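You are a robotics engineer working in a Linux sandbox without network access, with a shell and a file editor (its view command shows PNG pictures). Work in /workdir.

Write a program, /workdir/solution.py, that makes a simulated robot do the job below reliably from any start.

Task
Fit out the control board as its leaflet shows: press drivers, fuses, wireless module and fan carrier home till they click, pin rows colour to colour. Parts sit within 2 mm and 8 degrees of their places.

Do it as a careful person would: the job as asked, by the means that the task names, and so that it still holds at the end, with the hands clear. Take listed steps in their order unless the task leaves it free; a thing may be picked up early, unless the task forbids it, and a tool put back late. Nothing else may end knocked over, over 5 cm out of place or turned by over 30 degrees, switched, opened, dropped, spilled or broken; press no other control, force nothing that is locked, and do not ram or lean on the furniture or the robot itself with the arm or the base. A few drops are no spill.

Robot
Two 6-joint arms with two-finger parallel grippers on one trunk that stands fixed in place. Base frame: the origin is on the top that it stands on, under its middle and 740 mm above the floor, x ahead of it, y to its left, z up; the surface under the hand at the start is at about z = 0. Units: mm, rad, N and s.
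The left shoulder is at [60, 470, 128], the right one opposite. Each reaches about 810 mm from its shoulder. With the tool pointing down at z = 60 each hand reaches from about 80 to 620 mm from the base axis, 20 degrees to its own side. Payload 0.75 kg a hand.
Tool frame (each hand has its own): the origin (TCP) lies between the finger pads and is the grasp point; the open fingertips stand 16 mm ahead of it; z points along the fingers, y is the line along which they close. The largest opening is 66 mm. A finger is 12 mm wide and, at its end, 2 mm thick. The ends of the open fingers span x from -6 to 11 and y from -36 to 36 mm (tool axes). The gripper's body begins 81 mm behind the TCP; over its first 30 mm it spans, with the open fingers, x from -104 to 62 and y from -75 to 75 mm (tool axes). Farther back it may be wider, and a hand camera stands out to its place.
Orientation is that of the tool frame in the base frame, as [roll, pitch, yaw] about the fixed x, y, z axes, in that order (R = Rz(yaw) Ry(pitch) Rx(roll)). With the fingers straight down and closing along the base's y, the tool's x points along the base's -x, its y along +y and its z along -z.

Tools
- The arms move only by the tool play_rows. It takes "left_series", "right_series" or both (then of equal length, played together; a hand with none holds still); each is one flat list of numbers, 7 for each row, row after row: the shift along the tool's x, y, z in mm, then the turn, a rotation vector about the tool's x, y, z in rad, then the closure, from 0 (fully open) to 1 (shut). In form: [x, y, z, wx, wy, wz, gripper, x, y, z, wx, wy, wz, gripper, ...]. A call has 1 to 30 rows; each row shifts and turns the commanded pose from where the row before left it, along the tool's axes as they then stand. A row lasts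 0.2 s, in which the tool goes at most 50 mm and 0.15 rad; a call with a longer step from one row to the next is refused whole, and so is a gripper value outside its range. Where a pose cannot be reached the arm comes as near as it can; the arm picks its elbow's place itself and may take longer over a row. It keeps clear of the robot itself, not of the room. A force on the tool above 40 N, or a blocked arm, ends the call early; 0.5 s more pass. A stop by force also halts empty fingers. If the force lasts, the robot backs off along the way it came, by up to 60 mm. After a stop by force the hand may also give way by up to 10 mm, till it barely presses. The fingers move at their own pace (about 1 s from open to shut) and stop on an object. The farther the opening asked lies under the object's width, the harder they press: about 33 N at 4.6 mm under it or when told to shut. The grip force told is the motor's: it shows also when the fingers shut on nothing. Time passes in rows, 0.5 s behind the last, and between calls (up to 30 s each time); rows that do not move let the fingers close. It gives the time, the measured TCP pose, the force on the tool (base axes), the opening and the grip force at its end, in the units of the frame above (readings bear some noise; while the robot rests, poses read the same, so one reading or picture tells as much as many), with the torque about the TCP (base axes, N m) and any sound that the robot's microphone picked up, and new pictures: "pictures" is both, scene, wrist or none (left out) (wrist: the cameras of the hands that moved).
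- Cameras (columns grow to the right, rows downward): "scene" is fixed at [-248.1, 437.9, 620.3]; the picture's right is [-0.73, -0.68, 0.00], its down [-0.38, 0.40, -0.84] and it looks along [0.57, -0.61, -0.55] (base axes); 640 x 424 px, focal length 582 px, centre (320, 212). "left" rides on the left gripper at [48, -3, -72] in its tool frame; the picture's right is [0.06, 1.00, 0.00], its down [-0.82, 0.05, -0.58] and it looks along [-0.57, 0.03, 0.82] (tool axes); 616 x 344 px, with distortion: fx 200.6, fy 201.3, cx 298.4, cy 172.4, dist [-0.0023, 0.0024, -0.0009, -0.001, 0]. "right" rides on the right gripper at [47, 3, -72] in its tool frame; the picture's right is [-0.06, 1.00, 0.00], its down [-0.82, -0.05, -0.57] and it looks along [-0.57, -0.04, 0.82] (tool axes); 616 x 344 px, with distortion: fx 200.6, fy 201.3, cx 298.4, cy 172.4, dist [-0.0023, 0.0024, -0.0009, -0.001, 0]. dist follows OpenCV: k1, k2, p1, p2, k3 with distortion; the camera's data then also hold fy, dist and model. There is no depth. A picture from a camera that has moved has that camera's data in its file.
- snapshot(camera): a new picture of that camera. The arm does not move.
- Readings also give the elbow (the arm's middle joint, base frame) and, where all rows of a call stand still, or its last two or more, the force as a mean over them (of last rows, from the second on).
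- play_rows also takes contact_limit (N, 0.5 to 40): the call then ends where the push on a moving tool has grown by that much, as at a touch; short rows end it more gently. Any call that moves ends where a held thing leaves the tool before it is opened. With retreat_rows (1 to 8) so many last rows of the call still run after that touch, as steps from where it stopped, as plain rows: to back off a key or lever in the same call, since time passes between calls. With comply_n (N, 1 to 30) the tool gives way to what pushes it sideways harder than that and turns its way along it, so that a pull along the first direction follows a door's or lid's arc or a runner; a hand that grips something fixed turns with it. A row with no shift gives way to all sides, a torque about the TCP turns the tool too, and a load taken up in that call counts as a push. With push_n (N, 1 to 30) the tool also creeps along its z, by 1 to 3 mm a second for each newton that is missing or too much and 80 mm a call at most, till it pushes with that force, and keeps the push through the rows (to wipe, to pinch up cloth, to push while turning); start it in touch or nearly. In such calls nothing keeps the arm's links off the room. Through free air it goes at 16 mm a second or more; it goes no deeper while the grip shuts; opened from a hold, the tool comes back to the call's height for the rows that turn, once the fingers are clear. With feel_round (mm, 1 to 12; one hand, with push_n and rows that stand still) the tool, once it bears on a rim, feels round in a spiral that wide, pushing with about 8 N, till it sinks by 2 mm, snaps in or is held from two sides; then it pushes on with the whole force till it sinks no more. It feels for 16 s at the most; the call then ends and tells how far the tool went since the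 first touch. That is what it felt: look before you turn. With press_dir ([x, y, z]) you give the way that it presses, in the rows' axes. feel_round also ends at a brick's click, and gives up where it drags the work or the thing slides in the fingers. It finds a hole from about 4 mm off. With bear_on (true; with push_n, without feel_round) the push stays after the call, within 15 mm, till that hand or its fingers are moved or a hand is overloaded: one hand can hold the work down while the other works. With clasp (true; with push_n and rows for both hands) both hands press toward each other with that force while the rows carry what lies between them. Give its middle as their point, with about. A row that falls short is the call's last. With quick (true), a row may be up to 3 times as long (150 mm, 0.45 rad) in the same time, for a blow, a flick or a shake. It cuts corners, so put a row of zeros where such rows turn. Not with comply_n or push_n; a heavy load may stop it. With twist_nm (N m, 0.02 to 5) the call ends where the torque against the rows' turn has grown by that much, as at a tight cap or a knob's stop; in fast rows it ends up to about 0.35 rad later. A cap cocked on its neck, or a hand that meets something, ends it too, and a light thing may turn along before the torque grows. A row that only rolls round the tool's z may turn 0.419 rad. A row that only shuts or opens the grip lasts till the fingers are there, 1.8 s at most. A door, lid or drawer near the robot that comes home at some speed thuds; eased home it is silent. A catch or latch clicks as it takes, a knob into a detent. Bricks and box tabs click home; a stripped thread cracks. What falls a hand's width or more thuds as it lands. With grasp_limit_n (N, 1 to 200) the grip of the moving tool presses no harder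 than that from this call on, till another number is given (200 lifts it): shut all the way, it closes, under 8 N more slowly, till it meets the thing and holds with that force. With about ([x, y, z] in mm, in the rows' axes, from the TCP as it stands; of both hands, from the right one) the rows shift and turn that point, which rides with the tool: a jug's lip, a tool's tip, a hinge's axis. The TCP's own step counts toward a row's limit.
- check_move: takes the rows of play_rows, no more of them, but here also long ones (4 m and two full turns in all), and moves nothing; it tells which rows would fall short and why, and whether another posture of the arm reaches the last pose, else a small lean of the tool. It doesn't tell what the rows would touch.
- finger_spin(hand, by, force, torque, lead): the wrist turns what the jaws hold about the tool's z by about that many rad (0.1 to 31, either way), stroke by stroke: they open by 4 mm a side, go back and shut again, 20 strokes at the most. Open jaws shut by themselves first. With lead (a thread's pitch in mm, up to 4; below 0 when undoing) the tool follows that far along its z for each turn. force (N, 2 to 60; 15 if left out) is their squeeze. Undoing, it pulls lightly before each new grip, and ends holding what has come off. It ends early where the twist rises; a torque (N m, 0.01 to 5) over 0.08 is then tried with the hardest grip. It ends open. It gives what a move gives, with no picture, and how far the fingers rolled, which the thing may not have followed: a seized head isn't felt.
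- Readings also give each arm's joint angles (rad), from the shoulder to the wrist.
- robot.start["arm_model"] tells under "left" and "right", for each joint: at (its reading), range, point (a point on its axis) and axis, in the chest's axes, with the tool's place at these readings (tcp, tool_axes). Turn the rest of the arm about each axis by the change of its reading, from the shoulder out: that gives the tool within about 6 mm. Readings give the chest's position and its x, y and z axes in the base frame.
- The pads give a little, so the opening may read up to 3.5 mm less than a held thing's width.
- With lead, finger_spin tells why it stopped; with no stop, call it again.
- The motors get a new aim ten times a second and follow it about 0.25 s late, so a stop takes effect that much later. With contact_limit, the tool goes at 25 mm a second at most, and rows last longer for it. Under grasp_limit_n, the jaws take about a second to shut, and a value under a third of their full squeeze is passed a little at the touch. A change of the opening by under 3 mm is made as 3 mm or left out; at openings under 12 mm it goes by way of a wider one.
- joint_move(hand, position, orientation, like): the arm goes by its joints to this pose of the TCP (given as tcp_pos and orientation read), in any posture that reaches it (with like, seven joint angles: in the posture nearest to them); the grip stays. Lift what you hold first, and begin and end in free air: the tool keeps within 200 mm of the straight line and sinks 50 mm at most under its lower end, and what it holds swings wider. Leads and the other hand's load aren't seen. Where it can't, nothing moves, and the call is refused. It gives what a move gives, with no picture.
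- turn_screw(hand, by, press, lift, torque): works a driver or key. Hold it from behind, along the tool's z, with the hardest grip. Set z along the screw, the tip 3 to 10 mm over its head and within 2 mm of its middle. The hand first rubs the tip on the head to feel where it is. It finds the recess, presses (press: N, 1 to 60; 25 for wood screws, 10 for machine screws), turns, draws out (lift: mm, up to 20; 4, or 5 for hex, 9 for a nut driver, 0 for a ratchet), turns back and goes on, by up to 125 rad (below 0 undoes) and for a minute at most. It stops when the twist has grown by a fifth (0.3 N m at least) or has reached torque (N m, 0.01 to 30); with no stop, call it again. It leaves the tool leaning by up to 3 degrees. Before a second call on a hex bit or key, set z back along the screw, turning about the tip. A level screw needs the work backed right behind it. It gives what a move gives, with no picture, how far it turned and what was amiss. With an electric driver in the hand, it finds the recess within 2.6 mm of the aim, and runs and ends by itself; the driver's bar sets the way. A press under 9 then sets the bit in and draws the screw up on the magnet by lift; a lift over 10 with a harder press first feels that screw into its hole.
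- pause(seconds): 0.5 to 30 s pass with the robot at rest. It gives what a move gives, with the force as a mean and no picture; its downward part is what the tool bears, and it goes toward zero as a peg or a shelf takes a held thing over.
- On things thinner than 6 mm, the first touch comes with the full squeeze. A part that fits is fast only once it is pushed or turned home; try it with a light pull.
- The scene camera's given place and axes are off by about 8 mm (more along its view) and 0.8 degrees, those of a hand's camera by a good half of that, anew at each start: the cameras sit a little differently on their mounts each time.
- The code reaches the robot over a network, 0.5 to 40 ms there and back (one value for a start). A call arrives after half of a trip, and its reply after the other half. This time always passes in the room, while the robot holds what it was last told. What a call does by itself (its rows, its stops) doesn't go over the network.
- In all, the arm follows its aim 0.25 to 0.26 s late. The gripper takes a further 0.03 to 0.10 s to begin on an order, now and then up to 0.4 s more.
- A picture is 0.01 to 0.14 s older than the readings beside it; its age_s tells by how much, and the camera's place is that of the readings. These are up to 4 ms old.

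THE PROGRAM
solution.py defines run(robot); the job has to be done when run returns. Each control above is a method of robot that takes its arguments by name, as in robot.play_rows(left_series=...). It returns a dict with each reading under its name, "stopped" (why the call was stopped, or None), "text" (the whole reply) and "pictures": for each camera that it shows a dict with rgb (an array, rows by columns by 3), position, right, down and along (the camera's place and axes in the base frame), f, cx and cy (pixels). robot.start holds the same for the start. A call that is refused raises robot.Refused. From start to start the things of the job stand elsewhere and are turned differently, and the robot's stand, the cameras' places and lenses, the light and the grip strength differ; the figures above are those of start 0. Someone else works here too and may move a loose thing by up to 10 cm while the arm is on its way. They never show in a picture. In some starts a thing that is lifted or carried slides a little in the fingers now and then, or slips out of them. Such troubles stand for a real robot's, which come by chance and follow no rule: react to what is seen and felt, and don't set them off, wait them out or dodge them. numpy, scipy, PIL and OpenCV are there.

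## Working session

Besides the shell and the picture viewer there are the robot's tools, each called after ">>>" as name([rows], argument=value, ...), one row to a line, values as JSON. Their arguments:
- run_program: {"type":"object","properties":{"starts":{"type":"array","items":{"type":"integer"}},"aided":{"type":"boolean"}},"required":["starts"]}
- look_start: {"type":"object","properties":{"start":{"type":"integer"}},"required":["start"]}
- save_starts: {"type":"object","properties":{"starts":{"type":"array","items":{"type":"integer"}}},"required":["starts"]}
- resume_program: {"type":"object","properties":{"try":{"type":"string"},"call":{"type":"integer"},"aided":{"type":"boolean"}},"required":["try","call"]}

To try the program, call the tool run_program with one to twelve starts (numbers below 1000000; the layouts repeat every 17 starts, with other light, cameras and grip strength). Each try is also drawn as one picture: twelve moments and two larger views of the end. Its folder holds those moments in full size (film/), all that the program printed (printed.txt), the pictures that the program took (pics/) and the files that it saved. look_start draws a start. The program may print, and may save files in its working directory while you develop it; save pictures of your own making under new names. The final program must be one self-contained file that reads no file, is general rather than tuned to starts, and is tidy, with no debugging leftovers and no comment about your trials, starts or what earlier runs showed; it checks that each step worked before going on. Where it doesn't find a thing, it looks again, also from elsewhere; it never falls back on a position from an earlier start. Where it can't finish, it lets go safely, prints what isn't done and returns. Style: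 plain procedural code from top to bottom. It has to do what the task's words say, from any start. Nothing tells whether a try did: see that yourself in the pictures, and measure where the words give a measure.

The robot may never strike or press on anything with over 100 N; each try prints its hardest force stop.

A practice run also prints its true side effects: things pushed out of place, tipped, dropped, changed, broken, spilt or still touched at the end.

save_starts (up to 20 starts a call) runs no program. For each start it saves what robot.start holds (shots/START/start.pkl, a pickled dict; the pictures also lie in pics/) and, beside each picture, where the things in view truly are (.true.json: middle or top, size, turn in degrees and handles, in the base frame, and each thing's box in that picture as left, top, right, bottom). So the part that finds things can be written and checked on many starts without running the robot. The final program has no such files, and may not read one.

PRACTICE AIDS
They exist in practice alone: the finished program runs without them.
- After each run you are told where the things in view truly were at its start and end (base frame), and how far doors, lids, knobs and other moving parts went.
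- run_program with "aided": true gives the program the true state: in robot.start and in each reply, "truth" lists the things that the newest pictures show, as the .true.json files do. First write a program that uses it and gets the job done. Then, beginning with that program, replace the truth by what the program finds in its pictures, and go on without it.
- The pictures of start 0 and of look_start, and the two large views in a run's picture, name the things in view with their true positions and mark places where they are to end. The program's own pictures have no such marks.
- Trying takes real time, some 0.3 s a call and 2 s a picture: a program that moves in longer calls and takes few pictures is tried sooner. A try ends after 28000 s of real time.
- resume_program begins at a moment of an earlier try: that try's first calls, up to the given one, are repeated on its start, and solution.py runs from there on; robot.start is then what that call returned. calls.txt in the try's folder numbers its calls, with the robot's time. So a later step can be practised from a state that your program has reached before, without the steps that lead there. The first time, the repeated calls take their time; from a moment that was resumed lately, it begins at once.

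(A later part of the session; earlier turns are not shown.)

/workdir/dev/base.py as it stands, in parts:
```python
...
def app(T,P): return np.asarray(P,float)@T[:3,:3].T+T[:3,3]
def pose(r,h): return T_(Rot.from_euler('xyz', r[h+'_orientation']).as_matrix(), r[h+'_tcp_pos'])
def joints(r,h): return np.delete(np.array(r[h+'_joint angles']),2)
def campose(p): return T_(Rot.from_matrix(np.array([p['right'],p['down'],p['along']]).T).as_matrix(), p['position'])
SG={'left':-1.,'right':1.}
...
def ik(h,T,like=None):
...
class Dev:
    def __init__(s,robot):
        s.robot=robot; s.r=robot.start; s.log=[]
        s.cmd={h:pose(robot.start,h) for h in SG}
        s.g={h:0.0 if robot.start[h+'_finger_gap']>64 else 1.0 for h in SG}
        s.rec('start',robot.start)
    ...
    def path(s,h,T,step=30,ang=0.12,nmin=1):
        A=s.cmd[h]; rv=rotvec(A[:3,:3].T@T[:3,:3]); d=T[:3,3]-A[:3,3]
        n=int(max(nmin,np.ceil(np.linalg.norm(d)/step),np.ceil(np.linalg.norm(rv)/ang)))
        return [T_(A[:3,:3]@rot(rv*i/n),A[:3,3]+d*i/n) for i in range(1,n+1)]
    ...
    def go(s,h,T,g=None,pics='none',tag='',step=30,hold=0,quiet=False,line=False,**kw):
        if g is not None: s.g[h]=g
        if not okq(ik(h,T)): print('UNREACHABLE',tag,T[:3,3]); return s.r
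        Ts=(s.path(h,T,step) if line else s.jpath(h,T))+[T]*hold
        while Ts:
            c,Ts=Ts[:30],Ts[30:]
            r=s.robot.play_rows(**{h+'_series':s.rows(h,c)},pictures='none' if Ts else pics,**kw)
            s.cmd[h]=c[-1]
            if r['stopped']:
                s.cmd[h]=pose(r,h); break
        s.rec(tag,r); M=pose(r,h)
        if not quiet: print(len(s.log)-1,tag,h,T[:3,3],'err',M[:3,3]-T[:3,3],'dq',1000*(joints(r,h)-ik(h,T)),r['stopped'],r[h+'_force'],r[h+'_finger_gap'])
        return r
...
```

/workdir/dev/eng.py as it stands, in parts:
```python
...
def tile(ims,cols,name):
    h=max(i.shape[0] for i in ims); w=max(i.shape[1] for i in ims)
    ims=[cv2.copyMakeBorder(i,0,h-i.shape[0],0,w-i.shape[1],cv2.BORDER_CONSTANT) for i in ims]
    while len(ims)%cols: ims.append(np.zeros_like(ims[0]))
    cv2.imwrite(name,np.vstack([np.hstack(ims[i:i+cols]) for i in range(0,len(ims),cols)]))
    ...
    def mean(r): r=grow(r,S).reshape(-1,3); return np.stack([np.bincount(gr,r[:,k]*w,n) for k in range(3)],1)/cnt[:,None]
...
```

View /workdir/v/a.png

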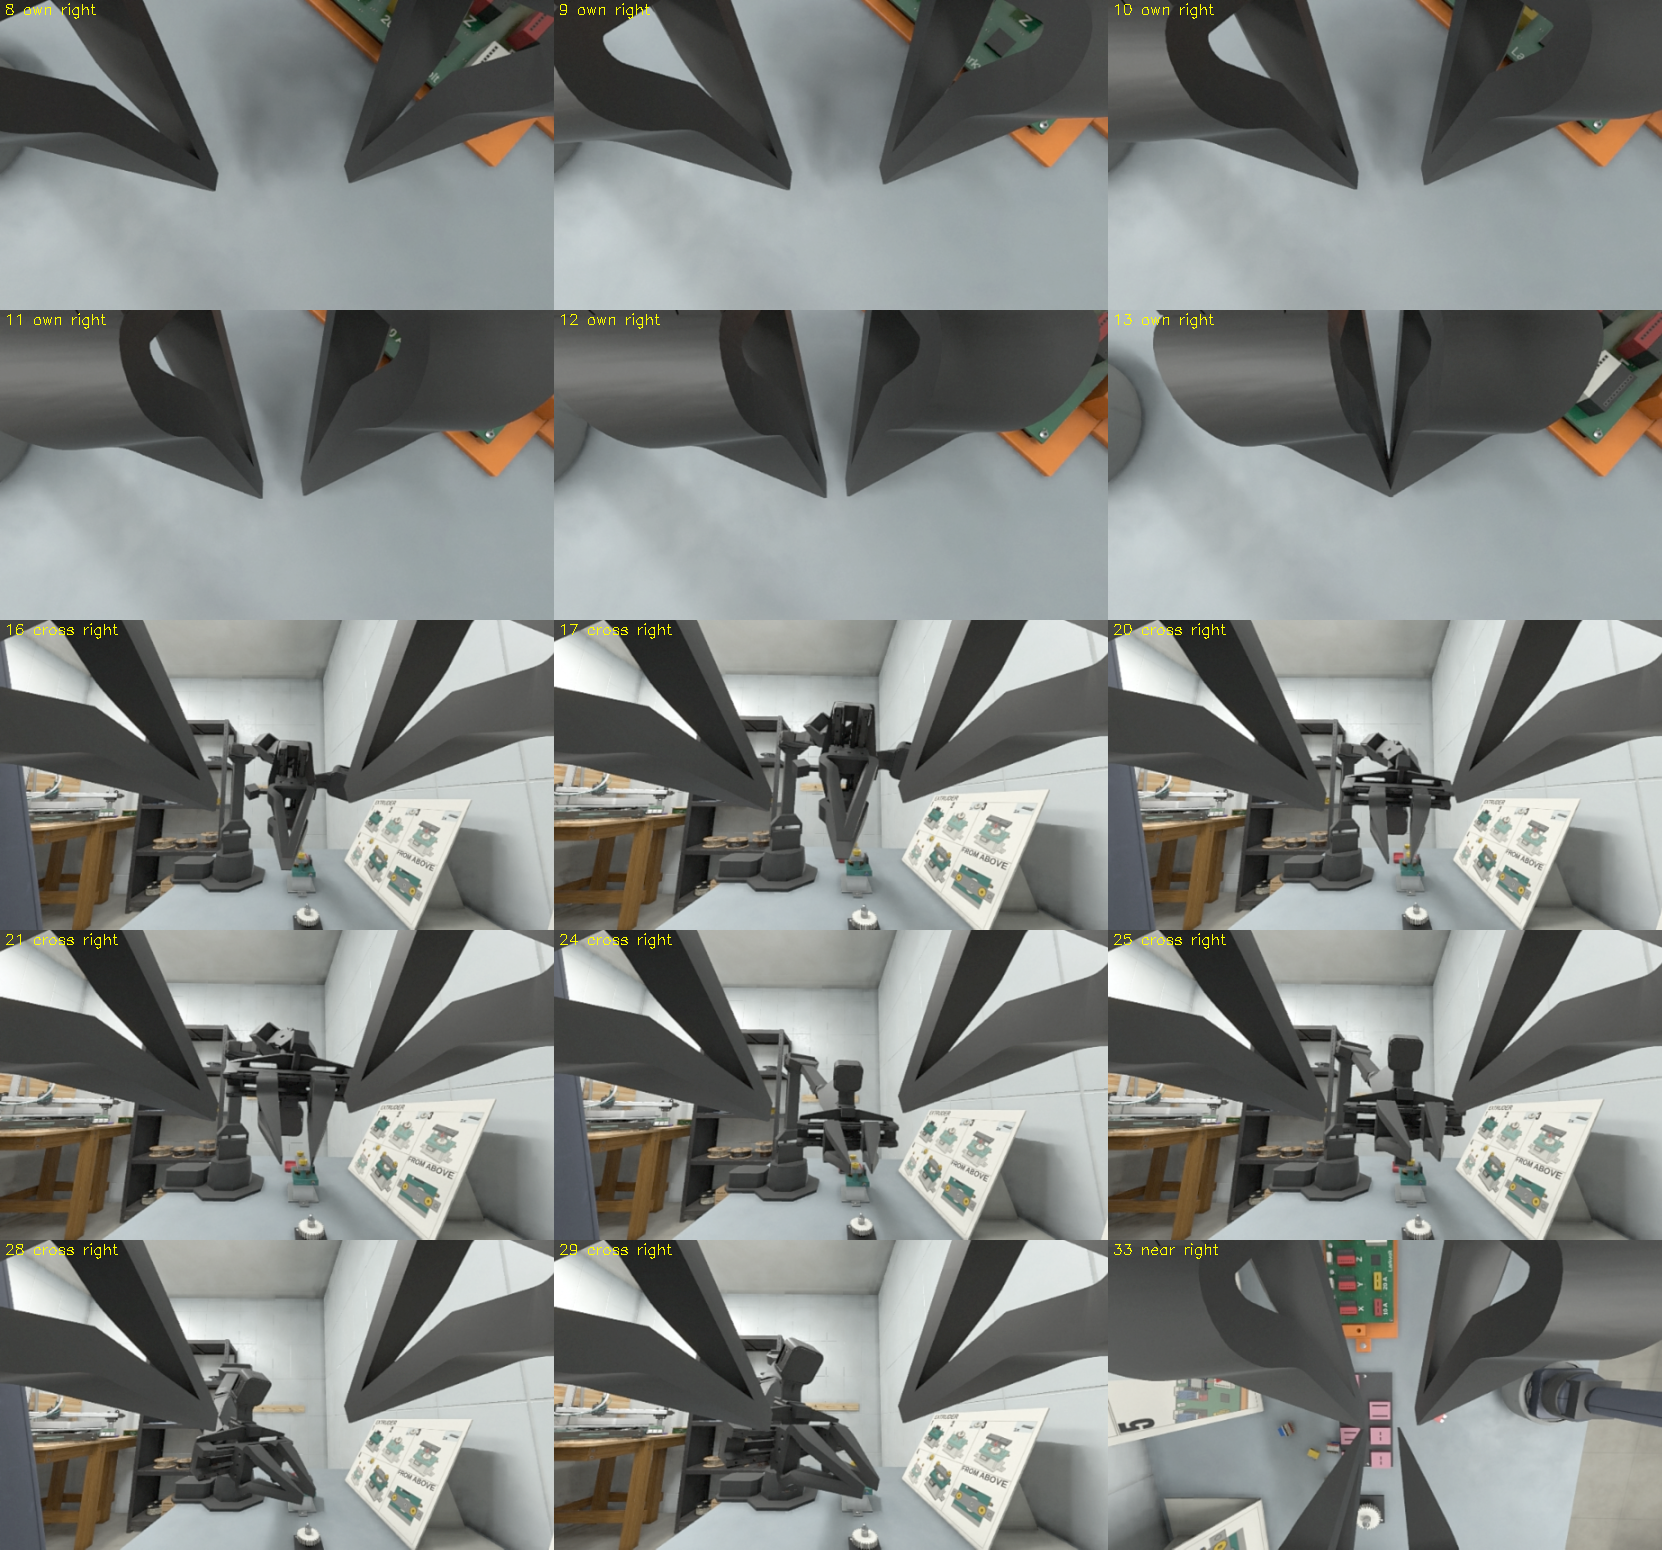

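```bash
mkdir -p /workdir/src; cd /workdir/src; cat > a_base.py <<'E'
"""Fit out the control board: four motor drivers, two fuses, wireless module, fan carrier.

Both wrist cameras find the things by comparing box models with the pictures. The bolted board
and tray serve to calibrate the arms. A part that lies on its side is picked by the left hand
and passed to the right one, which takes it from its top and presses it home.
"""
import itertools

import cv2
import numpy as np
from scipy.optimize import least_squares
from scipy.spatial.transform import Rotation

cv2.setNumThreads(1)

SIDE = {'left': 1.0, 'right': -1.0}
OTHER = {'left': 'right', 'right': 'left'}
UP = np.array([0.0, 0.0, 1.0])

link = {}       # the robot and the random numbers
arms = {}       # by hand: commanded pose, readings, calibration, what it holds
things = {}     # by name: kind and pose in the base frame


class Setback(Exception):
    """A step did not work; the part is looked for again."""


# ---------------------------------------------------------------- poses

def rot(vector):
    return cv2.Rodrigues(np.asarray(vector, float))[0]


def turn(axis, degrees):
    return rot(np.radians(degrees) * np.eye(3)['xyz'.index(axis)])


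def rotvec(R):
    return Rotation.from_matrix(R).as_rotvec()


def pose(R=None, p=(0, 0, 0)):
    T = np.eye(4)
    if R is not None:
        T[:3, :3] = R
    T[:3, 3] = p
    return T


def shift(x, y, z):
    return pose(None, (x, y, z))


def inv(T):
    return pose(T[:3, :3].T, -T[:3, :3].T @ T[:3, 3])


def apply(T, points):
    return np.asarray(points, float) @ T[:3, :3].T + T[:3, 3]


def nudge(T, step):
    """T moved by a shift and a rotation vector along its own axes."""
    return T @ pose(rot(step[3:]), step[:3])


def between(A, B):
    """The step that nudges A onto B."""
    D = inv(A) @ B
    return np.r_[D[:3, 3], rotvec(D[:3, :3])]


def apart(A, B):
    """Distance in mm and angle in degrees."""
    step = between(A, B)
    return np.linalg.norm(step[:3]), np.degrees(np.linalg.norm(step[3:]))


def carry_step(T):
    """Matrix that turns a step of a frame into the step of the frame fixed to it at T."""
    R = T[:3, :3].T
    return np.block([[R, -R @ np.cross(np.eye(3), T[:3, 3])], [np.zeros((3, 3)), R]])


def unit(vector):
    return np.asarray(vector, float) / np.linalg.norm(vector)


def heading(azimuth, elevation):
    a, e = np.radians([azimuth, elevation])
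    return np.array([np.cos(a) * np.cos(e), np.sin(a) * np.cos(e), np.sin(e)])


def axes(z, y):
    """Rotation with this z and, as near as may be, this y."""
    x = unit(np.cross(y, z))
    return np.array([x, np.cross(unit(z), x), unit(z)]).T


# ---------------------------------------------------------------- arms

JOINT_LOW = np.array([-2.0, -1.0, 0.3, -2.6, 0.25, -2.9])
JOINT_HIGH = np.array([2.6, 1.15, 2.75, 2.6, 2.1, 2.9])
FRICTION = np.array([3.5, 14.0, 8.0, 3.5, 3.5, 3.5]) / 1000     # rad that a joint trails its aim
SAG = np.array([0, 0.0, 0.0, 0, 0.0, 0])                        # rad for each mm of level reach
QUARTER = pose(turn('y', 90))


def forward(hand, q):
    s = -SIDE[hand]
    return (pose(rot([0, 0, s * q[0]]) @ rot([0, q[1], 0]), [60, -470 * s, 128])
            @ pose(rot([0, q[2] - np.pi / 2, 0]) @ rot([s * q[3], 0, 0]), [59.55, 0, 300])
            @ pose(rot([0, q[4], 0]) @ rot([s * q[5], 0, 0]), [300, 0, 0])
            @ shift(199.8, 0, 0) @ QUARTER)


def backward(hand, T):
    """Joint angles, elbow up, that put the tool at T; beyond reach the arm is stretched out."""
    s = -SIDE[hand]
    wrist = T[:3, 3] - 199.8 * T[:3, 2] - [60, -470 * s, 128]
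    swing, level = np.arctan2(wrist[1], wrist[0]), np.hypot(wrist[0], wrist[1])
    span, upper = np.linalg.norm(wrist), np.hypot(59.55, 300)
    rise = np.arctan2(wrist[2], level) + np.arccos(
        np.clip((upper ** 2 + span ** 2 - 300 ** 2) / (2 * upper * span), -1, 1))
    fall = np.arccos(np.clip((span ** 2 - upper ** 2 - 300 ** 2) / (2 * upper * 300), -1, 1)) - rise
    shoulder = np.pi / 2 - rise - np.arctan2(59.55, 300)
    R = (rot([0, 0, swing]) @ rot([0, fall, 0])).T @ T[:3, :3] @ QUARTER[:3, :3].T
    return np.array([s * swing, shoulder, fall - shoulder + np.pi / 2,
                     s * np.arctan2(R[1, 0], -R[2, 0]), np.arccos(np.clip(R[0, 0], -1, 1)),
                     s * np.arctan2(R[0, 1], R[0, 2])])


def joint_errors(q, offsets):
    """By how much the joints truly stand beyond their readings."""
    forearm = q[1] + q[2] - np.pi / 2
    hand = 200 * (np.cos(forearm) * np.cos(q[4]) - np.sin(forearm) * np.sin(q[4]) * np.cos(q[3]))
    elbow = 300 * np.cos(forearm) + 0.3 * hand
    return offsets + SAG * np.array([0, elbow + 450 * np.sin(q[1] + 0.2), elbow, 0, hand, 0])


def tool_at(hand, q=None):
    """True pose of the tool at these readings, or at the latest ones."""
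    q = arms[hand]['q'] if q is None else q
    return forward(hand, q + joint_errors(q, arms[hand]['offsets']))


def joints_for(hand, T):
    """The readings at which the tool truly is at T."""
    q = backward(hand, T)
    return q - joint_errors(q - arms[hand]['offsets'], arms[hand]['offsets'])


def joint_room(hand, T):
    """Distance in rad from the nearest joint limit; negative where T cannot be reached."""
    q = joints_for(hand, T)
    return min((q - JOINT_LOW).min(), (JOINT_HIGH - q).min())


def read_pose(reply, hand):
    return pose(Rotation.from_euler('xyz', reply[hand + '_orientation']).as_matrix(),
                reply[hand + '_tcp_pos'])


def note_readings(reply):
    for hand, arm in arms.items():
        arm['q'] = backward(hand, read_pose(reply, hand))
        arm['gap'] = reply[hand + '_finger_gap']
        arm['squeeze'] = reply[hand + '_gripper_force']
        arm['force'] = np.array(reply[hand + '_force'], float)


def play(hand, aims, pictures='none', **options):
    """Command one hand through these joint aims; returns the last reply."""
    arm = arms[hand]
    poses = [forward(hand, q) for q in aims]
    while True:
        batch, poses = poses[:30], poses[30:]
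        rows = [np.r_[between(A, B), arm['grip']] for A, B in zip([arm['aim']] + batch, batch)]
        reply = link['robot'].play_rows(**{hand + '_series': np.ravel(rows).tolist()},
                                        pictures='none' if poses else pictures, **options)
        note_readings(reply)
        distance, angle = apart(batch[-1], read_pose(reply, hand))
        lost = reply['stopped'] or 'push_n' in options or distance > 30 or angle > 8
        arm['aim'] = read_pose(reply, hand) if lost else batch[-1]
        if lost or not poses:
            return reply


def in_steps(hand, corners, pace):
    """Joint aims from the present one through these, in rows of at most pace mm."""
    aims, q = [], backward(hand, arms[hand]['aim'])
    for goal in corners:
        count = 1
        while True:
            qs = np.linspace(q, goal, count + 1)
            poses = [forward(hand, each) for each in qs]
            worst = (np.array([apart(A, B) for A, B in zip(poses, poses[1:])]) / [pace, 8.0]).max()
            if worst <= 1:
                break
            count = max(count + 1, int(count * worst))
        aims += list(qs[1:])
        q = goal
    return aims


def lead(way):
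    """How far each aim must lie ahead for the joints to go this way against their friction."""
    return FRICTION * np.clip(way / 0.002, -1, 1)


def glide(hand, T, pace=15.0, **options):
    """Move the tool to T on a straight line."""
    A = tool_at(hand)
    step = between(A, T)
    count = int(np.ceil(max(np.linalg.norm(step[:3]) / pace, np.linalg.norm(step[3:]) / 0.1, 1)))
    qs = [arms[hand]['q']] + [joints_for(hand, nudge(A, step * (i + 1) / count)) for i in range(count)]
    aims = in_steps(hand, [b + lead((b - a) * count) for a, b in zip(qs, qs[1:])], 45.0)
    return play(hand, aims + aims[-1:], **options)


def swing(hand, stations, **options):
    """Move by the joints through these joint readings."""
    last = ([arms[hand]['q']] + stations)[-2]
    aims = in_steps(hand, stations[:-1] + [stations[-1] + lead(stations[-1] - last)], 42.0)
    return play(hand, aims + aims[-1:], **options)


def settle(hand, T, within=0.7, tries=5):
    """Trim the joints till the tool is at T."""
    arm, goal = arms[hand], joints_for(hand, T)
    for _ in range(tries):
        distance, angle = apart(tool_at(hand), T)
        if distance < within and angle < 0.6:
            return
        way = goal - arm['q']
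        ahead = (backward(hand, arm['aim']) - arm['q']) * np.sign(way)
        aim = goal + np.sign(way) * np.clip(ahead, 0.8 * FRICTION, 2.5 * FRICTION)
        play(hand, in_steps(hand, [np.where(np.abs(way) > 0.001, aim, arm['q'])], 45.0))


def set_gap(hand, gap, rows=3, **options):
    arms[hand]['grip'] = float(np.clip(1 - gap / 66.0, 0, 1))
    return play(hand, [backward(hand, arms[hand]['aim'])] * rows, **options)


# ---------------------------------------------------------------- pictures

# Sections of a finger in the tool frame: z, the span in x, the span in y beyond half the gap.
FINGER = np.array([[16, 0.3, 10.4, 0.0, 1.3], [-24, -14.1, 18.3, 4.0, 19.5],
                   [-38, -19.1, 28.5, 5.4, 29.0], [-66, -29.2, 28.5, 8.2, 32.0]])


def finger_corners(gap, sign, margin=0.0):
    """Corners of the sections of one finger, grown by margin."""
    return np.array([[[x, sign * (gap / 2 + y), z + margin]
                      for x in (x0 - margin, x1 + margin) for y in (y0 - margin, y1 + margin)]
                     for z, x0, x1, y0, y1 in FINGER])


def view_from(reply, hand):
    """A picture without distortion, with the readings that go with it."""
    picture = reply['pictures'][hand]
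    K = np.array([[picture['f'], 0, picture['cx']], [0, picture.get('fy', picture['f']), picture['cy']],
                  [0, 0, 1.0]])
    maps = cv2.initUndistortRectifyMap(K, np.array(picture.get('dist', np.zeros(5)), float), None, K,
                                       picture['rgb'].shape[1::-1], cv2.CV_32FC1)
    rgb = cv2.remap(np.ascontiguousarray(picture['rgb']), *maps, cv2.INTER_CUBIC,
                    borderMode=cv2.BORDER_REPLICATE)
    return dict(hand=hand, rgb=rgb, K=K, q={h: arms[h]['q'] for h in arms},
                gap={h: arms[h]['gap'] for h in arms})


def snap(hand):
    return view_from(link['robot'].snapshot(camera=hand), hand)


def camera_of(view):
    hand = view['hand']
    return tool_at(hand, view['q'][hand]) @ arms[hand]['mount']


def pixels(K, points):
    depth = np.maximum(points[..., 2:], 3.0)
    return points[..., :2] / depth * [K[0, 0], K[1, 1]] + K[:2, 2]


def fill_hull(mask, K, points):
    if points[:, 2].min() > 1:
        outline = cv2.convexHull(np.clip(pixels(K, points) * 8, -3e4, 3e4).astype(np.int32))
        cv2.fillConvexPoly(mask, outline, 0, shift=3)


def unhidden(view):
    """1 where the fingers of neither hand are in the way."""
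    mask = np.ones(view['rgb'].shape[:2], np.uint8)
    to_camera = inv(camera_of(view))
    for hand in arms:
        T = to_camera @ tool_at(hand, view['q'][hand])
        for sign in (1, -1):
            corners = apply(T, finger_corners(view['gap'][hand], sign, 0.8 if hand == view['hand'] else 2.0))
            for near, far in zip(corners, corners[1:]):
                fill_hull(mask, view['K'], np.vstack([near, far]))
    return mask


def looking_at(hand, target, distance, azimuth, elevation, low=0.0):
    """Tool pose whose camera sees target from that side; low turns the view past it."""
    away = heading(azimuth, elevation)
    R = turn('z', azimuth + 180) @ turn('y', elevation - 55 - low) @ np.diag([-1.0, 1.0, -1.0])
    return pose(R, np.asarray(target) + distance * away - R @ arms[hand]['mount'][:3, 3])


def begin(robot):
    link.update(robot=robot, random=np.random.default_rng(0))
    things.clear()
    for hand in SIDE:
        picture, tool = robot.start['pictures'][hand], read_pose(robot.start, hand)
        R = Rotation.from_matrix(np.array([picture['right'], picture['down'], picture['along']]).T)
        mount = inv(tool) @ pose(R.as_matrix(), picture['position'])
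        arms[hand] = dict(aim=tool, grip=0.0, offsets=np.zeros(6), mount=mount, holds=None)
    note_readings(robot.start)
E
cat > /workdir/mk.sh <<'E'
cd /workdir; python - <<'P'
import glob
open('sol.py','w').write('\n\n'.join(open(f).read().rstrip('\n')+'\n' for f in sorted(glob.glob('src/[a-z]_*.py'))))
P
E
sh /workdir/mk.sh; cd /workdir; cat > dev/t1.py <<'E'
import sys; sys.path[:0]=['/workdir','/workdir/dev']
from sol import *
import base,pickle,types
from eng import tile
L=pickle.load(open('/workdir/runs/006_start0/log.pkl','rb'))
begin(types.SimpleNamespace(start=L[0]['r']))
for e in L[:40:7]:
    T=read_pose(e['r'],'left'); print(backward('left',T)-base.ik('left',T),apart(T,forward('left',backward('left',T))))
arms['left']['mount']=shift(-2.3,-2.7,17)@arms['left']['mount']; arms['right']['mount']=shift(.6,-1.9,4.4)@arms['right']['mount']
ims=[]
for e in L:
    if e['tag']=='own':
        note_readings(e['r']); h=list(e['r']['pictures'])[0]; v=view_from(e['r'],h); m=unhidden(v)
        im=(255*(v['rgb'][:,:,::-1]/255.)**.7).astype(np.uint8); im[cv2.morphologyEx(m,cv2.MORPH_GRADIENT,np.ones((2,2)))>0]=(0,0,255); ims.append(im[100:])
tile([ims[i] for i in (0,3,4,6,9,10)],3,'/workdir/v/a.png')
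A=pose(rot([.3,.2,.1]),[10,20,30]); X=pose(rot([1,.5,-.3]),[5,-7,9]); s=np.array([1,2,3,.1,.2,-.1])*1e-3
print(between(A@X,nudge(A,s)@X)*1e3, carry_step(X)@s*1e3)
E
python dev/t1.py
```

```text
[ 0.  0.  0. -0. -0. -0.] (np.float64(2.0495186137532011e-13), np.float64(8.941892547725623e-15))
[ 0.  0.  0.  0. -0.  0.] (np.float64(8.038873388460929e-14), np.float64(1.275627108003523e-14))
[0. 0. 0. 0. 0. 0.] (np.float64(1.3330963383348915e-13), np.float64(2.6244077801593345e-15))
[ 0.  0.  0.  0. -0.  0.] (np.float64(1.302446348448666e-13), np.float64(1.8504276428429853e-14))
[0. 0. 0. 0. 0. 0.] (np.float64(6.961868572213853e-14), np.float64(1.651958339020969e-14))
[ 0.  0.  0.  0. -0. -0.] (np.float64(1.7520318360109786e-13), np.float64(1.5280660769985944e-14))
[ 1.08  2.22  0.61  0.13  0.08 -0.19] [ 1.08  2.22  0.61  0.13  0.08 -0.19]
```

View /workdir/v/a.png

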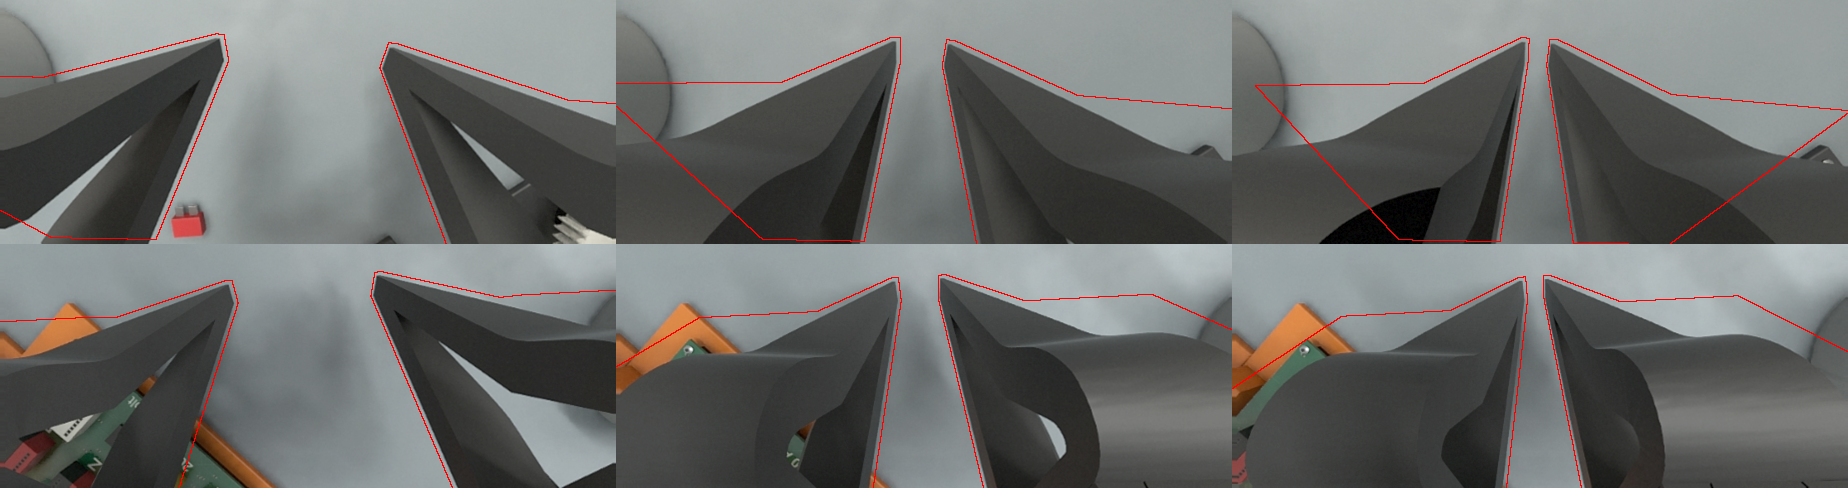

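```bash
cd /workdir; python - <<'E'
import re
s=open('src/a_base.py').read()
s=s.replace("""FINGER = np.array([[16, 0.3, 10.4, 0.0, 1.3], [-24, -14.1, 18.3, 4.0, 19.5],
                   [-38, -19.1, 28.5, 5.4, 29.0], [-66, -29.2, 28.5, 8.2, 32.0]])""","""FINGER = np.array([[16, 0.3, 10.4, 0.0, 1.3], [-24, -14.1, 18.3, 4.0, 19.5],
                   [-44, -21.3, 27.0, 6.0, 29.0], [-72, -31.4, 27.0, 8.8, 32.0]])""")
s=s.replace("""    if points[:, 2].min() > 1:
        outline""","""    points = points[points[:, 2] > 3]
    if len(points):
        outline""")
s=s.replace("fill_hull(mask, view['K'], np.vstack([near, far]))","fill_hull(mask, view['K'], np.linspace(near, far, 8).reshape(-1, 3))")
open('src/a_base.py','w').write(s)
E
sh mk.sh; python dev/t1.py >/dev/null
cat > dev/t2.py <<'E'
import sys; sys.path[:0]=['/workdir','/workdir/dev']
from sol import *
import pickle,types
L=pickle.load(open('/workdir/runs/006_start0/log.pkl','rb'))
begin(types.SimpleNamespace(start=L[0]['r']))
v0={h:view_from(L[0]['r'],h) for h in SIDE}
X,Y=np.meshgrid(np.arange(20,570,15.),np.arange(-520,310,15.),indexing='ij'); P=np.stack([X,Y,0*X+8],-1).reshape(-1,3)
W=np.exp(-.5*((P[:,0]-300)/220)**4)*np.where(P[:,1]<-310,0.35,1)
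park={h:joints_for(h,pose(np.diag([-1.,1,-1]),[200,330*SIDE[h],220])) for h in SIDE}
body=np.array([[x,y,z] for x in(-104,62) for y in(-40,40) for z in(-81,-130)]+[[0,75,-81],[0,-75,-81],[0,0,16]])
C=[]
for h in SIDE:
  m=None
  for x in (100,150,200,250,300,350,400):
   for y in (-20,40,100,160,220,300,380):
    for z in (210,250):
     for az in range(0,360,30):
      for el in (60,75,90):
        c=np.array([x,y*SIDE[h],z]); T=looking_at(h,c,0,az,el)
        if joint_room(h,T)<0.2: continue
        B=apply(T,body)
        if B[:,2].min()<125 or (B[:,0]>430+0.3*B[:,2]-20).any() or np.hypot(B[:,0],B[:,1]).min()<110: continue
        v=dict(v0[h]); v['q']=dict(park); v['q'][h]=joints_for(h,T)
        if abs(v['q'][h][3])>1.3 or abs(v['q'][h][5])>2.2: continue
        if m is None: m=cv2.erode(unhidden(v),np.ones((15,15),np.uint8)); m[:10]=m[-10:]=0; m[:,:10]=m[:,-10:]=0
        Q=apply(inv(camera_of(v)),P); uv=np.round(pixels(v['K'],Q)).astype(int); ok=(Q[:,2]>0)&m[np.clip(uv[:,1],0,343),np.clip(uv[:,0],0,615)].astype(bool)
        d=np.linalg.norm(P-c,axis=1); C.append((h,x,y,z,az,el,(ok*np.clip((np.where(P[:,1]<-310,520,430)-d)/130,0,1)).astype(np.float32)))
print(len(C)); A=np.array([c[-1] for c in C]); hs=np.array([c[0] for c in C])
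f=lambda s:(1-np.exp(-1.3*s))@W/W.sum()
sel=[]
for h in ['left','right']*4+['right']: sel.append(int(np.argmax(np.where(hs==h,f(A[sel].sum(0)+A),0))))
for it in range(3):
    for k in range(len(sel)):
        sel[k]=int(np.argmax(np.where(hs==hs[sel[k]],f(A[sel[:k]+sel[k+1:]].sum(0)+A),0)))
print(f(A[sel].sum(0)))
for i in sorted(sel): print(C[i][:6], np.round(joints_for(C[i][0],looking_at(C[i][0],[C[i][1],C[i][2]*SIDE[C[i][0]],C[i][3]],0,*C[i][4:6])),2))
S=A[sel].sum(0).reshape(X.shape)
for r in S[::-2]: print(''.join(str(int(min(9,x*2))) for x in r[::-1]))
E
python dev/t2.py
```

```text
1684
0.9339836377472029
('left', 300, 220, 250, 90, 75) [ 0.95  0.21  1.54 -0.2   1.67 -0.61]
('left', 300, 300, 250, 30, 75) [ 0.92 -0.25  2.09 -0.36  1.28 -1.6 ]
('left', 350, -20, 250, 0, 90) [ 1.22  0.62  0.98 -0.59  1.35 -1.84]
('left', 400, 160, 250, 0, 90) [ 0.94  0.14  1.73 -0.6   0.97 -1.93]
('right', 200, 40, 250, 180, 90) [1.04 0.51 1.17 0.53 1.77 1.06]
('right', 250, 40, 250, 180, 90) [0.95 0.62 0.98 0.51 1.88 1.03]
('right', 300, 220, 250, 90, 75) [ 0.6  -0.2   2.04  0.32  1.12  2.06]
('right', 300, 220, 250, 120, 75) [ 0.55 -0.06  1.89  0.36  1.32  1.5 ]
('right', 300, 220, 250, 150, 75) [0.57 0.08 1.72 0.31 1.51 1.05]
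22233333222222221111111111111011111222111033244431100000
33333333333444444433344443333333222433211133544443331000
33444444444444444444344444444533334442222155554444433111
34444665555555545555534555444664335553322455555444443311
22444575555555545566666777766885555533344455555444466651
44445555555555755566666688644557535533554455557766664443
44445754446554466688888889985777554444454677777764444443
44446664444444455699999988998977566666666666664444444444
44446644444444446977799988899998666666666664444444444444
44466666444444446897777788889986666666666444444444444444
44566666664444466577777766689986666666664444222222222222
45655534446654355579777766668686666666444444442232222221
44444433333333353337777666667335466755553266555544442221
44455564433335444445776666657555665555556365556654444433
44455564444555554224444444445344677755466585554422444333
33444555444444444444444444455555557764433377744422211111
23333444333344444443444444455555544653332255466322111000
22222233322222221222222222244444443344222154443311000000
11111111101111111111111111122222222222111133322211000000
```

```bash
cd /workdir; cat > dev/wrap.py <<'E'
import pickle,time,zlib
class Logged:
    """robot wrapper that keeps every call and reply"""
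    def __init__(s,robot):
        s._r=robot; s.start=robot.start; s.Refused=robot.Refused; s.tag=''; s.n=0
        s.f=open('log.pkl','wb'); s._put('start',{},robot.start)
    def _put(s,name,kw,r):
        pickle.dump(dict(n=s.n,name=name,kw=kw,r=dict(r),tag=s.tag),s.f); s.f.flush(); s.n+=1
    def __getattr__(s,name):
        f=getattr(s._r,name)
        def g(**kw):
            r=f(**kw); s._put(name,kw,r); return r
        return g
def load(path):
    out=[]
    with open(path,'rb') as f:
        while True:
            try: out.append(pickle.load(f))
            except Exception: return out
E
cat > solution.py <<'E'
import sys; sys.path[:0]=['/workdir','/workdir/dev']
from sol import *
from wrap import Logged
SURVEY={'left':[(200,100,250,180,75),(300,220,250,90,75),(300,300,250,30,75),(400,160,250,0,90),(350,-20,250,0,90)],
 'right':[(200,-40,250,180,90),(300,-330,250,180,75),(300,-220,250,130,75),(300,-220,250,90,75),(400,-160,250,0,90)]}
body=np.array([[x,y,z] for x in(-104,62) for y in(-40,40) for z in(-81,-140)]+[[0,75,-81],[0,-75,-81],[0,40,16],[0,-40,16]])
def run(robot):
    R=Logged(robot); begin(R); truth=robot.start['truth']
    truth=truth['things'] if isinstance(truth,dict) else truth
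    park={h:joints_for(h,pose(np.diag([-1.,1,-1]),[200,330*SIDE[h],220])) for h in SIDE}
    swing('right',[park['right']]); pts={'o':[],'p':[]}
    for h in SIDE:
        for x,y,z,az,el in SURVEY[h]:
            R.tag='survey'; T=looking_at(h,(x,y,z),0,az,el); r=swing(h,[joints_for(h,T)],pictures='wrist'); v=view_from(r,h)
            print(h,joint_room(h,T),apart(tool_at(h),T),r['stopped'])
            c=v['rgb'].astype(float); r_,g,b=c[...,0],c[...,1],c[...,2]; C=camera_of(v)
            for k,m in (('o',(r_>1.6*g)&(g>1.5*b)&(r_>120)),('p',(r_>1.25*g)&(b>1.1*g)&(r_>120))):
                vv,uu=np.nonzero(m); d=np.c_[(uu-v['K'][0,2])/200,(vv-v['K'][1,2])/200,0*uu+1]@C[:3,:3].T; P=C[:3,3]-d*C[2,3]/d[:,2:]
                pts[k].append(P[(d[:,2]<0)&(P[:,0]<440)&(P[:,0]>150)&(np.abs(P[:,1])<320)])
        swing(h,[park[h]])
    cen={k:np.percentile(np.vstack(p),[10,90],axis=0).mean(0) for k,p in pts.items()}; print(cen)
    leaf=[t for t in truth if 'leaflet' in t['name']]
    def safe(h,T):
        B=apply(T,body)
        if joint_room(h,T)<0.1 or B[-2:,2].min()<25 or B[:-2,2].min()<60 or np.hypot(B[:,0],B[:,1]).min()<90: return False
        if (B[:,1]>320).any() and B[B[:,1]>320,2].min()<130: return False
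        for t in leaf:
            if ((B[:,0]>t['centre'][0]-130+0.3*B[:,2])&(np.abs(B[:,1]-t['centre'][1])<250)).any(): return False
        for t in truth:
            if t['name'] in('fan carrier','spare gear') and B[-2:,2].min()<65 and np.hypot(*(T[:2,3]-t['centre'][:2]))<t['size'][0]/2+45: return False
        return True
    def shot(h,tag,target,dist,opts,n):
        k=0
        for az,el in opts:
            T=looking_at(h,target,dist,az,el,15)
            if not safe(h,T): continue
            up=tool_at(h); up[2,3]=max(up[2,3],130); up2=T.copy(); up2[2,3]=max(up2[2,3],130)
            st=[joints_for(h,X) for X in (up,up2,T)]
            if abs(st[1][5]-st[0][5])>0.8: 
                for X in (up,up2): X[0,3]=min(X[0,3],300)
                st=[st[0],joints_for(h,up),joints_for(h,up2),st[1],st[2]]
            R.tag=tag; r=swing(h,st,pictures='wrist'); k+=1
            if r['stopped']: print(tag,r['stopped'])
            if k>=n: break
        return k
    def home(h):
        up=tool_at(h); up[2,3]=max(up[2,3],150); up2=up.copy(); up2[0,3]=min(up2[0,3],300); swing(h,[joints_for(h,up),joints_for(h,up2),park[h]])
    small=[t for t in truth if t['name'].split()[-1] in('driver','fuse','module')]
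    rng=np.random.default_rng(int(small[0]['centre'][0])); left=[]
    def opts(): return [(a,rng.choice([55,65,78])) for a in rng.permutation(np.arange(0,360,30))]
    shot('left','tray',cen['p'],180,[(180,50),(90,60),(0,80),(135,80),(45,70),(225,70)],4)
    for i,t in enumerate(small):
        if shot('left','part%d'%i,t['centre'],145,opts(),2)==0: left.append(i)
    home('left')
    shot('right','board',cen['o'],180,[(180,50),(270,60),(90,80),(225,80),(135,65),(315,70)],4)
    for i in left: shot('right','part%d'%i,small[i]['centre'],145,opts(),2)
    t=[t for t in truth if 'carrier' in t['name']][0]
    shot('right','carrier',t['centre'],190,[(t['yaw']+a,e) for a,e in((90,35),(270,35),(135,35),(225,35),(45,45),(315,45),(180,60),(0,60))],3)
    home('right')
E
python -c "
import pickle
L=pickle.load(open('/workdir/runs/005_start0/log.pkl','rb')); print(str(L[0]['r']['truth'])[:600])"
```

```text
[{'name': 'blue motor driver', 'centre': [349.0, 172.0, 7.0], 'size': [15.0, 20.0, 23.0], 'yaw': 131.0, 'tilt': 101, 'foot_top_z': [-2.0, 17.0]}, {'name': 'blue motor driver', 'centre': [338.0, 102.0, 12.0], 'size': [15.0, 20.0, 23.0], 'yaw': 83.0, 'tilt': 180, 'foot_top_z': [0.0, 23.0]}, {'name': 'blue motor driver', 'centre': [422.0, 72.0, 7.0], 'size': [15.0, 20.0, 23.0], 'yaw': 20.0, 'tilt': 101, 'foot_top_z': [-2.0, 17.0]}, {'name': 'gold motor driver', 'centre': [379.0, -125.0, 7.0], 'size': [15.0, 20.0, 23.0], 'yaw': 155.0, 'tilt': 101, 'foot_top_z': [-2.0, 17.0]}, {'name': 'red fuse', 
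```

>>> run_program(starts=[0,3], aided=true)

```text
start 0: the program ran to its end; ended at 188 s after 49 calls; force stops 0; side effects: none; picture: runs/007_start0/film.png
truly, at the start (base frame, mm): blue motor driver middle [349.0, 172.0, 7.0], turned 131.0 degrees; blue motor driver middle [338.0, 102.0, 12.0], turned 83.0 degrees; blue motor driver middle [422.0, 72.0, 7.0], turned 20.0 degrees; gold motor driver middle [379.0, -125.0, 7.0], turned 155.0 degrees; red fuse middle [151.0, 50.0, 3.0], turned 58.0 degrees; yellow fuse middle [380.0, 122.0, 3.0], turned -27.0 degrees; wireless module middle [369.0, -2.0, 7.0], turned -88.0 degrees; fan carrier middle [307.0, -359.0, 24.0], turned 28.0 degrees; spare gear middle [281.0, 234.0, 25.0], turned -90.0 degrees; board leaflet middle [568.0, -166.0, 133.0], turned -87.0 degrees; cover nut middle [281.0, 379.0, 97.0], turned -90.0 degrees; extruder cover middle [281.0, 424.0, 85.0], turned -90.0 degrees; stripped gear middle [281.0, 413.0, 68.0], turned -84.0 degrees; extruder leaflet middle [585.0, 424.0, 133.0], turned -90.0 degrees
truly, at the end (base frame, mm): blue motor driver middle [349.0, 172.0, 7.0], turned 131.0 degrees; blue motor driver middle [338.0, 102.0, 12.0], turned 83.0 degrees; blue motor driver middle [422.0, 72.0, 7.0], turned 20.0 degrees; gold motor driver middle [379.0, -125.0, 7.0], turned 155.0 degrees; red fuse middle [151.0, 50.0, 3.0], turned 58.0 degrees; yellow fuse middle [380.0, 122.0, 3.0], turned -27.0 degrees; wireless module middle [369.0, -2.0, 7.0], turned -88.0 degrees; fan carrier middle [307.0, -359.0, 24.0], turned 28.0 degrees; spare gear middle [281.0, 234.0, 25.0], turned -90.0 degrees; board leaflet middle [568.0, -166.0, 133.0], turned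 -87.0 degrees; extruder leaflet middle [585.0, 424.0, 133.0], turned -90.0 degrees
left 0.49961897860998694 (np.float64(2.537821401512809), np.float64(0.46903599183265665)) None
left 0.4264534276380392 (np.float64(2.858675469150694), np.float64(0.4186577319942089)) None
left 0.6593502750301248 (np.float64(0.9139180768429945), np.float64(0.2460565575086816)) None
left 0.7193581917570131 (np.float64(2.3941691910620797), np.float64(0.2933134484965277)) None
left 0.5256567787045867 (np.float64(4.3575135438926225), np.float64(0.6606062321869283)) None
right 0.3285236703838559 (np.float64(0.8023809332823166), np.float64(0.3948902600510924)) None
right 0.45017421258145385 (np.float64(1.9499927198758231), np.float64(0.43731883011220063)) None
right 0.7146616168929802 (np.float64(0.7404331759333829), np.float64(0.45376466647605135)) None
right 0.7074014809142417 (np.float64(1.1200103113164481), np.float64(0.29852832280792474)) None
right 0.7200279680457708 (np.float64(1.2498351409421355), np.float64(0.19975284823597245)) None
{'o': array([ 283.78840136, -175.40347865,    0.        ]), 'p': array([291.25276706,  71.67980996,   0.        ])}

start 3: the program ran to its end; ended at 152 s after 41 calls; force stops 0; side effects: none; picture: runs/007_start3/film.png
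truly, at the start (base frame, mm): blue motor driver middle [413.0, 16.0, 7.0], turned 66.0 degrees; blue motor driver middle [152.0, 54.0, 7.0], turned -49.0 degrees; blue motor driver middle [411.0, 101.0, 7.0], turned 135.0 degrees; gold motor driver middle [137.0, -88.0, 7.0], turned 76.0 degrees; red fuse middle [206.0, 170.0, 3.0], turned 74.0 degrees; yellow fuse middle [311.0, -69.0, 9.0], turned 42.0 degrees; wireless module middle [336.0, 10.0, 11.0], turned 126.0 degrees; fan carrier middle [387.0, -164.0, 24.0], turned -73.0 degrees; spare gear middle [281.0, 234.0, 25.0], turned -90.0 degrees; board leaflet middle [570.0, -143.0, 133.0], turned -88.0 degrees; stripped gear middle [281.0, 413.0, 68.0], turned -84.0 degrees; extruder leaflet middle [585.0, 424.0, 133.0], turned -90.0 degrees
truly, at the end (base frame, mm): blue motor driver middle [413.0, 16.0, 7.0], turned 66.0 degrees; blue motor driver middle [152.0, 54.0, 7.0], turned -49.0 degrees; blue motor driver middle [411.0, 101.0, 7.0], turned 135.0 degrees; gold motor driver middle [137.0, -88.0, 7.0], turned 76.0 degrees; yellow fuse middle [311.0, -69.0, 9.0], turned 42.0 degrees; wireless module middle [336.0, 10.0, 11.0], turned 126.0 degrees; fan carrier middle [387.0, -164.0, 24.0], turned -73.0 degrees; spare gear middle [281.0, 234.0, 25.0], turned -90.0 degrees; board leaflet middle [570.0, -143.0, 133.0], turned -88.0 degrees
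left 0.4984145137059941 (np.float64(1.7531828446953306), np.float64(0.6820692828052235)) None
left 0.42560539110492845 (np.float64(3.9773998003473316), np.float64(0.7109665469110154)) None
left 0.6593922703475243 (np.float64(0.770249108716073), np.float64(0.41736561288640844)) None
left 0.7198556424851218 (np.float64(2.2892370480937636), np.float64(0.16781282941484277)) None
left 0.5270013816809112 (np.float64(2.6105961505209097), np.float64(0.27155682634776873)) None
right 0.32751534005644234 (np.float64(1.2843730997699991), np.float64(0.43714788422163686)) None
right 0.4495762758479189 (np.float64(1.4768283319893987), np.float64(0.5611910736073961)) None
right 0.7139305338184017 (np.float64(0.7611202823867882), np.float64(0.7040848723208141)) None
right 0.7081423596102843 (np.float64(1.5407562412712712), np.float64(0.3424528801516554)) None
right 0.72004195892082 (np.float64(0.9410006661830481), np.float64(0.16882217425841806)) None
{'o': array([ 275.03328324, -148.38863129,    0.        ]), 'p': array([270.57184034,  69.14304286,   0.        ])}
board stopped in row 20 (right hand): the arm was blocked (hand on the other arm); the commanded pose is now the measured one
```

```bash
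cd /workdir; ls -la --time-style=full-iso runs/007_start0 runs/007_start3 | head -30; python - <<'E'
import sys; sys.path[:0]=['/workdir','/workdir/dev']
from wrap import load
L=load('runs/007_start3/log.pkl')
for e in L[26:]:
    r=e['r']; print(e['n'],e['tag'],list(e['kw'])[:1],r['left_tcp_pos'],r['right_tcp_pos'],r['right_joint angles'],r['right_force'],r['stopped'])
E
```

```text
runs/007_start0:
total 24936
drwxr-xr-x 4 agent agent     4096 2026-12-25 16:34:42.984867197 +0000 .
drwxr-xr-x 9 agent agent     4096 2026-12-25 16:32:38.496861246 +0000 ..
-rw-r--r-- 1 agent agent      989 1970-01-01 00:00:00.000000000 +0000 calls.txt
drwxr-xr-x 2 agent agent     4096 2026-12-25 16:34:42.968867197 +0000 film
-rw-r--r-- 1 agent agent  1558124 1970-01-01 00:00:00.000000000 +0000 film.png
-rw-r--r-- 1 agent agent 23944631 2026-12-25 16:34:36.108866869 +0000 log.pkl
drwxr-xr-x 2 agent agent     4096 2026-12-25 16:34:34.930887440 +0000 pics
-rw-r--r-- 1 agent agent     1066 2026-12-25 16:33:03.092862422 +0000 printed.txt
-rw-r--r-- 1 agent agent     3816 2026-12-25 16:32:38.503343070 +0000 solution.py

runs/007_start3:
total 24796
drwxr-xr-x 4 agent agent     4096 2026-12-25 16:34:23.936866287 +0000 .
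drwxr-xr-x 9 agent agent     4096 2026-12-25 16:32:38.496861246 +0000 ..
-rw-r--r-- 1 agent agent      821 1970-01-01 00:00:00.000000000 +0000 calls.txt
drwxr-xr-x 2 agent agent     4096 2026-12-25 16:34:23.908866286 +0000 film
-rw-r--r-- 1 agent agent  1453960 1970-01-01 00:00:00.000000000 +0000 film.png
-rw-r--r-- 1 agent agent 23906488 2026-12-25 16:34:16.351658625 +0000 log.pkl
drwxr-xr-x 2 agent agent     4096 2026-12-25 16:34:14.180839770 +0000 pics
-rw-r--r-- 1 agent agent     1191 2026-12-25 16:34:07.536865503 +0000 printed.txt
-rw-r--r-- 1 agent agent     3816 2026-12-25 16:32:38.303561992 +0000 solution.py
26 part3 ['left_series'] [141.4, -78.4, 66.8] [196.4, -333.6, 221.1] [0.777, -0.564, 0.0, 2.11, 0.009, 1.581, 0.787] [1.2, 0.8, -0.2] None
27 part3 ['left_series'] [141.7, -82.1, 65.1] [196.3, -333.6, 221.3] [0.777, -0.564, 0.0, 2.11, 0.009, 1.581, 0.787] [0.9, 0.3, 0.2] None
28 part4 ['left_series'] [198.2, 167.4, 67.5] [196.3, -333.6, 221.3] [0.777, -0.564, 0.0, 2.11, 0.009, 1.581, 0.787] [1.3, 0.6, -0.3] None
29 part4 ['left_series'] [214.2, 172.8, 66.8] [196.2, -333.6, 221.4] [0.777, -0.564, 0.0, 2.11, 0.009, 1.581, 0.787] [1.6, 0.7, -0.3] None
30 part5 ['left_series'] [296.9, -56.6, 67.9] [196.2, -333.7, 221.5] [0.777, -0.565, 0.0, 2.11, 0.009, 1.581, 0.787] [0.5, 0.7, 0.1] None
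31 part6 ['left_series'] [317.2, 10.9, 69.9] [196.2, -333.7, 221.5] [0.777, -0.565, 0.0, 2.11, 0.009, 1.581, 0.787] [0.8, 1.0, -0.5] None
32 part6 ['left_series'] [341.1, 4.9, 63.2] [196.2, -333.7, 221.5] [0.777, -0.565, 0.0, 2.11, 0.009, 1.581, 0.787] [0.1, 0.5, -0.4] None
33 part6 ['left_series'] [338.9, 9.9, 140.9] [196.2, -333.7, 221.5] [0.777, -0.565, 0.0, 2.11, 0.009, 1.581, 0.787] [0.7, 0.1, -0.2] None
34 board ['right_series'] [338.2, 10.4, 138.5] [229.7, -152.8, 87.7] [1.267, 0.045, 0.0, 2.049, -0.417, 0.979, 1.496] [0.4, 1.1, 4.7] None
35 board ['right_series'] [338.2, 10.2, 137.8] [276.8, -180.3, 94.2] [0.867, 0.023, 0.0, 2.016, 0.133, 0.97, -0.773] [-0.1, 1.4, 5.6] None
36 board ['right_series'] [338.1, 10.2, 137.0] [272.1, -152.1, 99.5] [0.929, 0.075, 0.0, 1.932, 0.122, 0.998, 2.443] [1.1, 1.5, 4.4] None
37 board ['right_series'] [345.8, 18.8, 137.1] [295.8, -165.6, 137.1] [0.902, 0.208, 0.0, 1.613, 0.017, 1.452, 0.545] [4.6, 5.7, 2.8] stopped in row 20 (right hand): the arm was blocked (hand on the other arm); the commanded pose is now the measured one
38 carrier ['right_series'] [345.6, 18.7, 137.0] [313.5, -190.1, 101.3] [1.044, -0.075, 0.0, 2.234, -0.712, 0.641, 1.262] [1.5, 1.5, 4.8] None
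39 carrier ['right_series'] [345.6, 18.6, 137.1] [318.1, -132.3, 100.7] [1.189, 0.325, 0.0, 1.691, -0.639, 1.274, 1.923] [0.5, 1.2, 4.6] None
40 carrier ['right_series'] [345.5, 18.4, 137.1] [357.5, -219.6, 112.7] [0.595, -0.045, 0.0, 2.091, 0.309, 0.733, -0.677] [1.7, 1.2, 4.9] None
41 carrier ['right_series'] [345.3, 18.0, 137.1] [197.1, -331.6, 221.6] [0.789, -0.553, 0.0, 2.101, 0.002, 1.583, 0.789] [1.0, -0.2, -6.0] None
```

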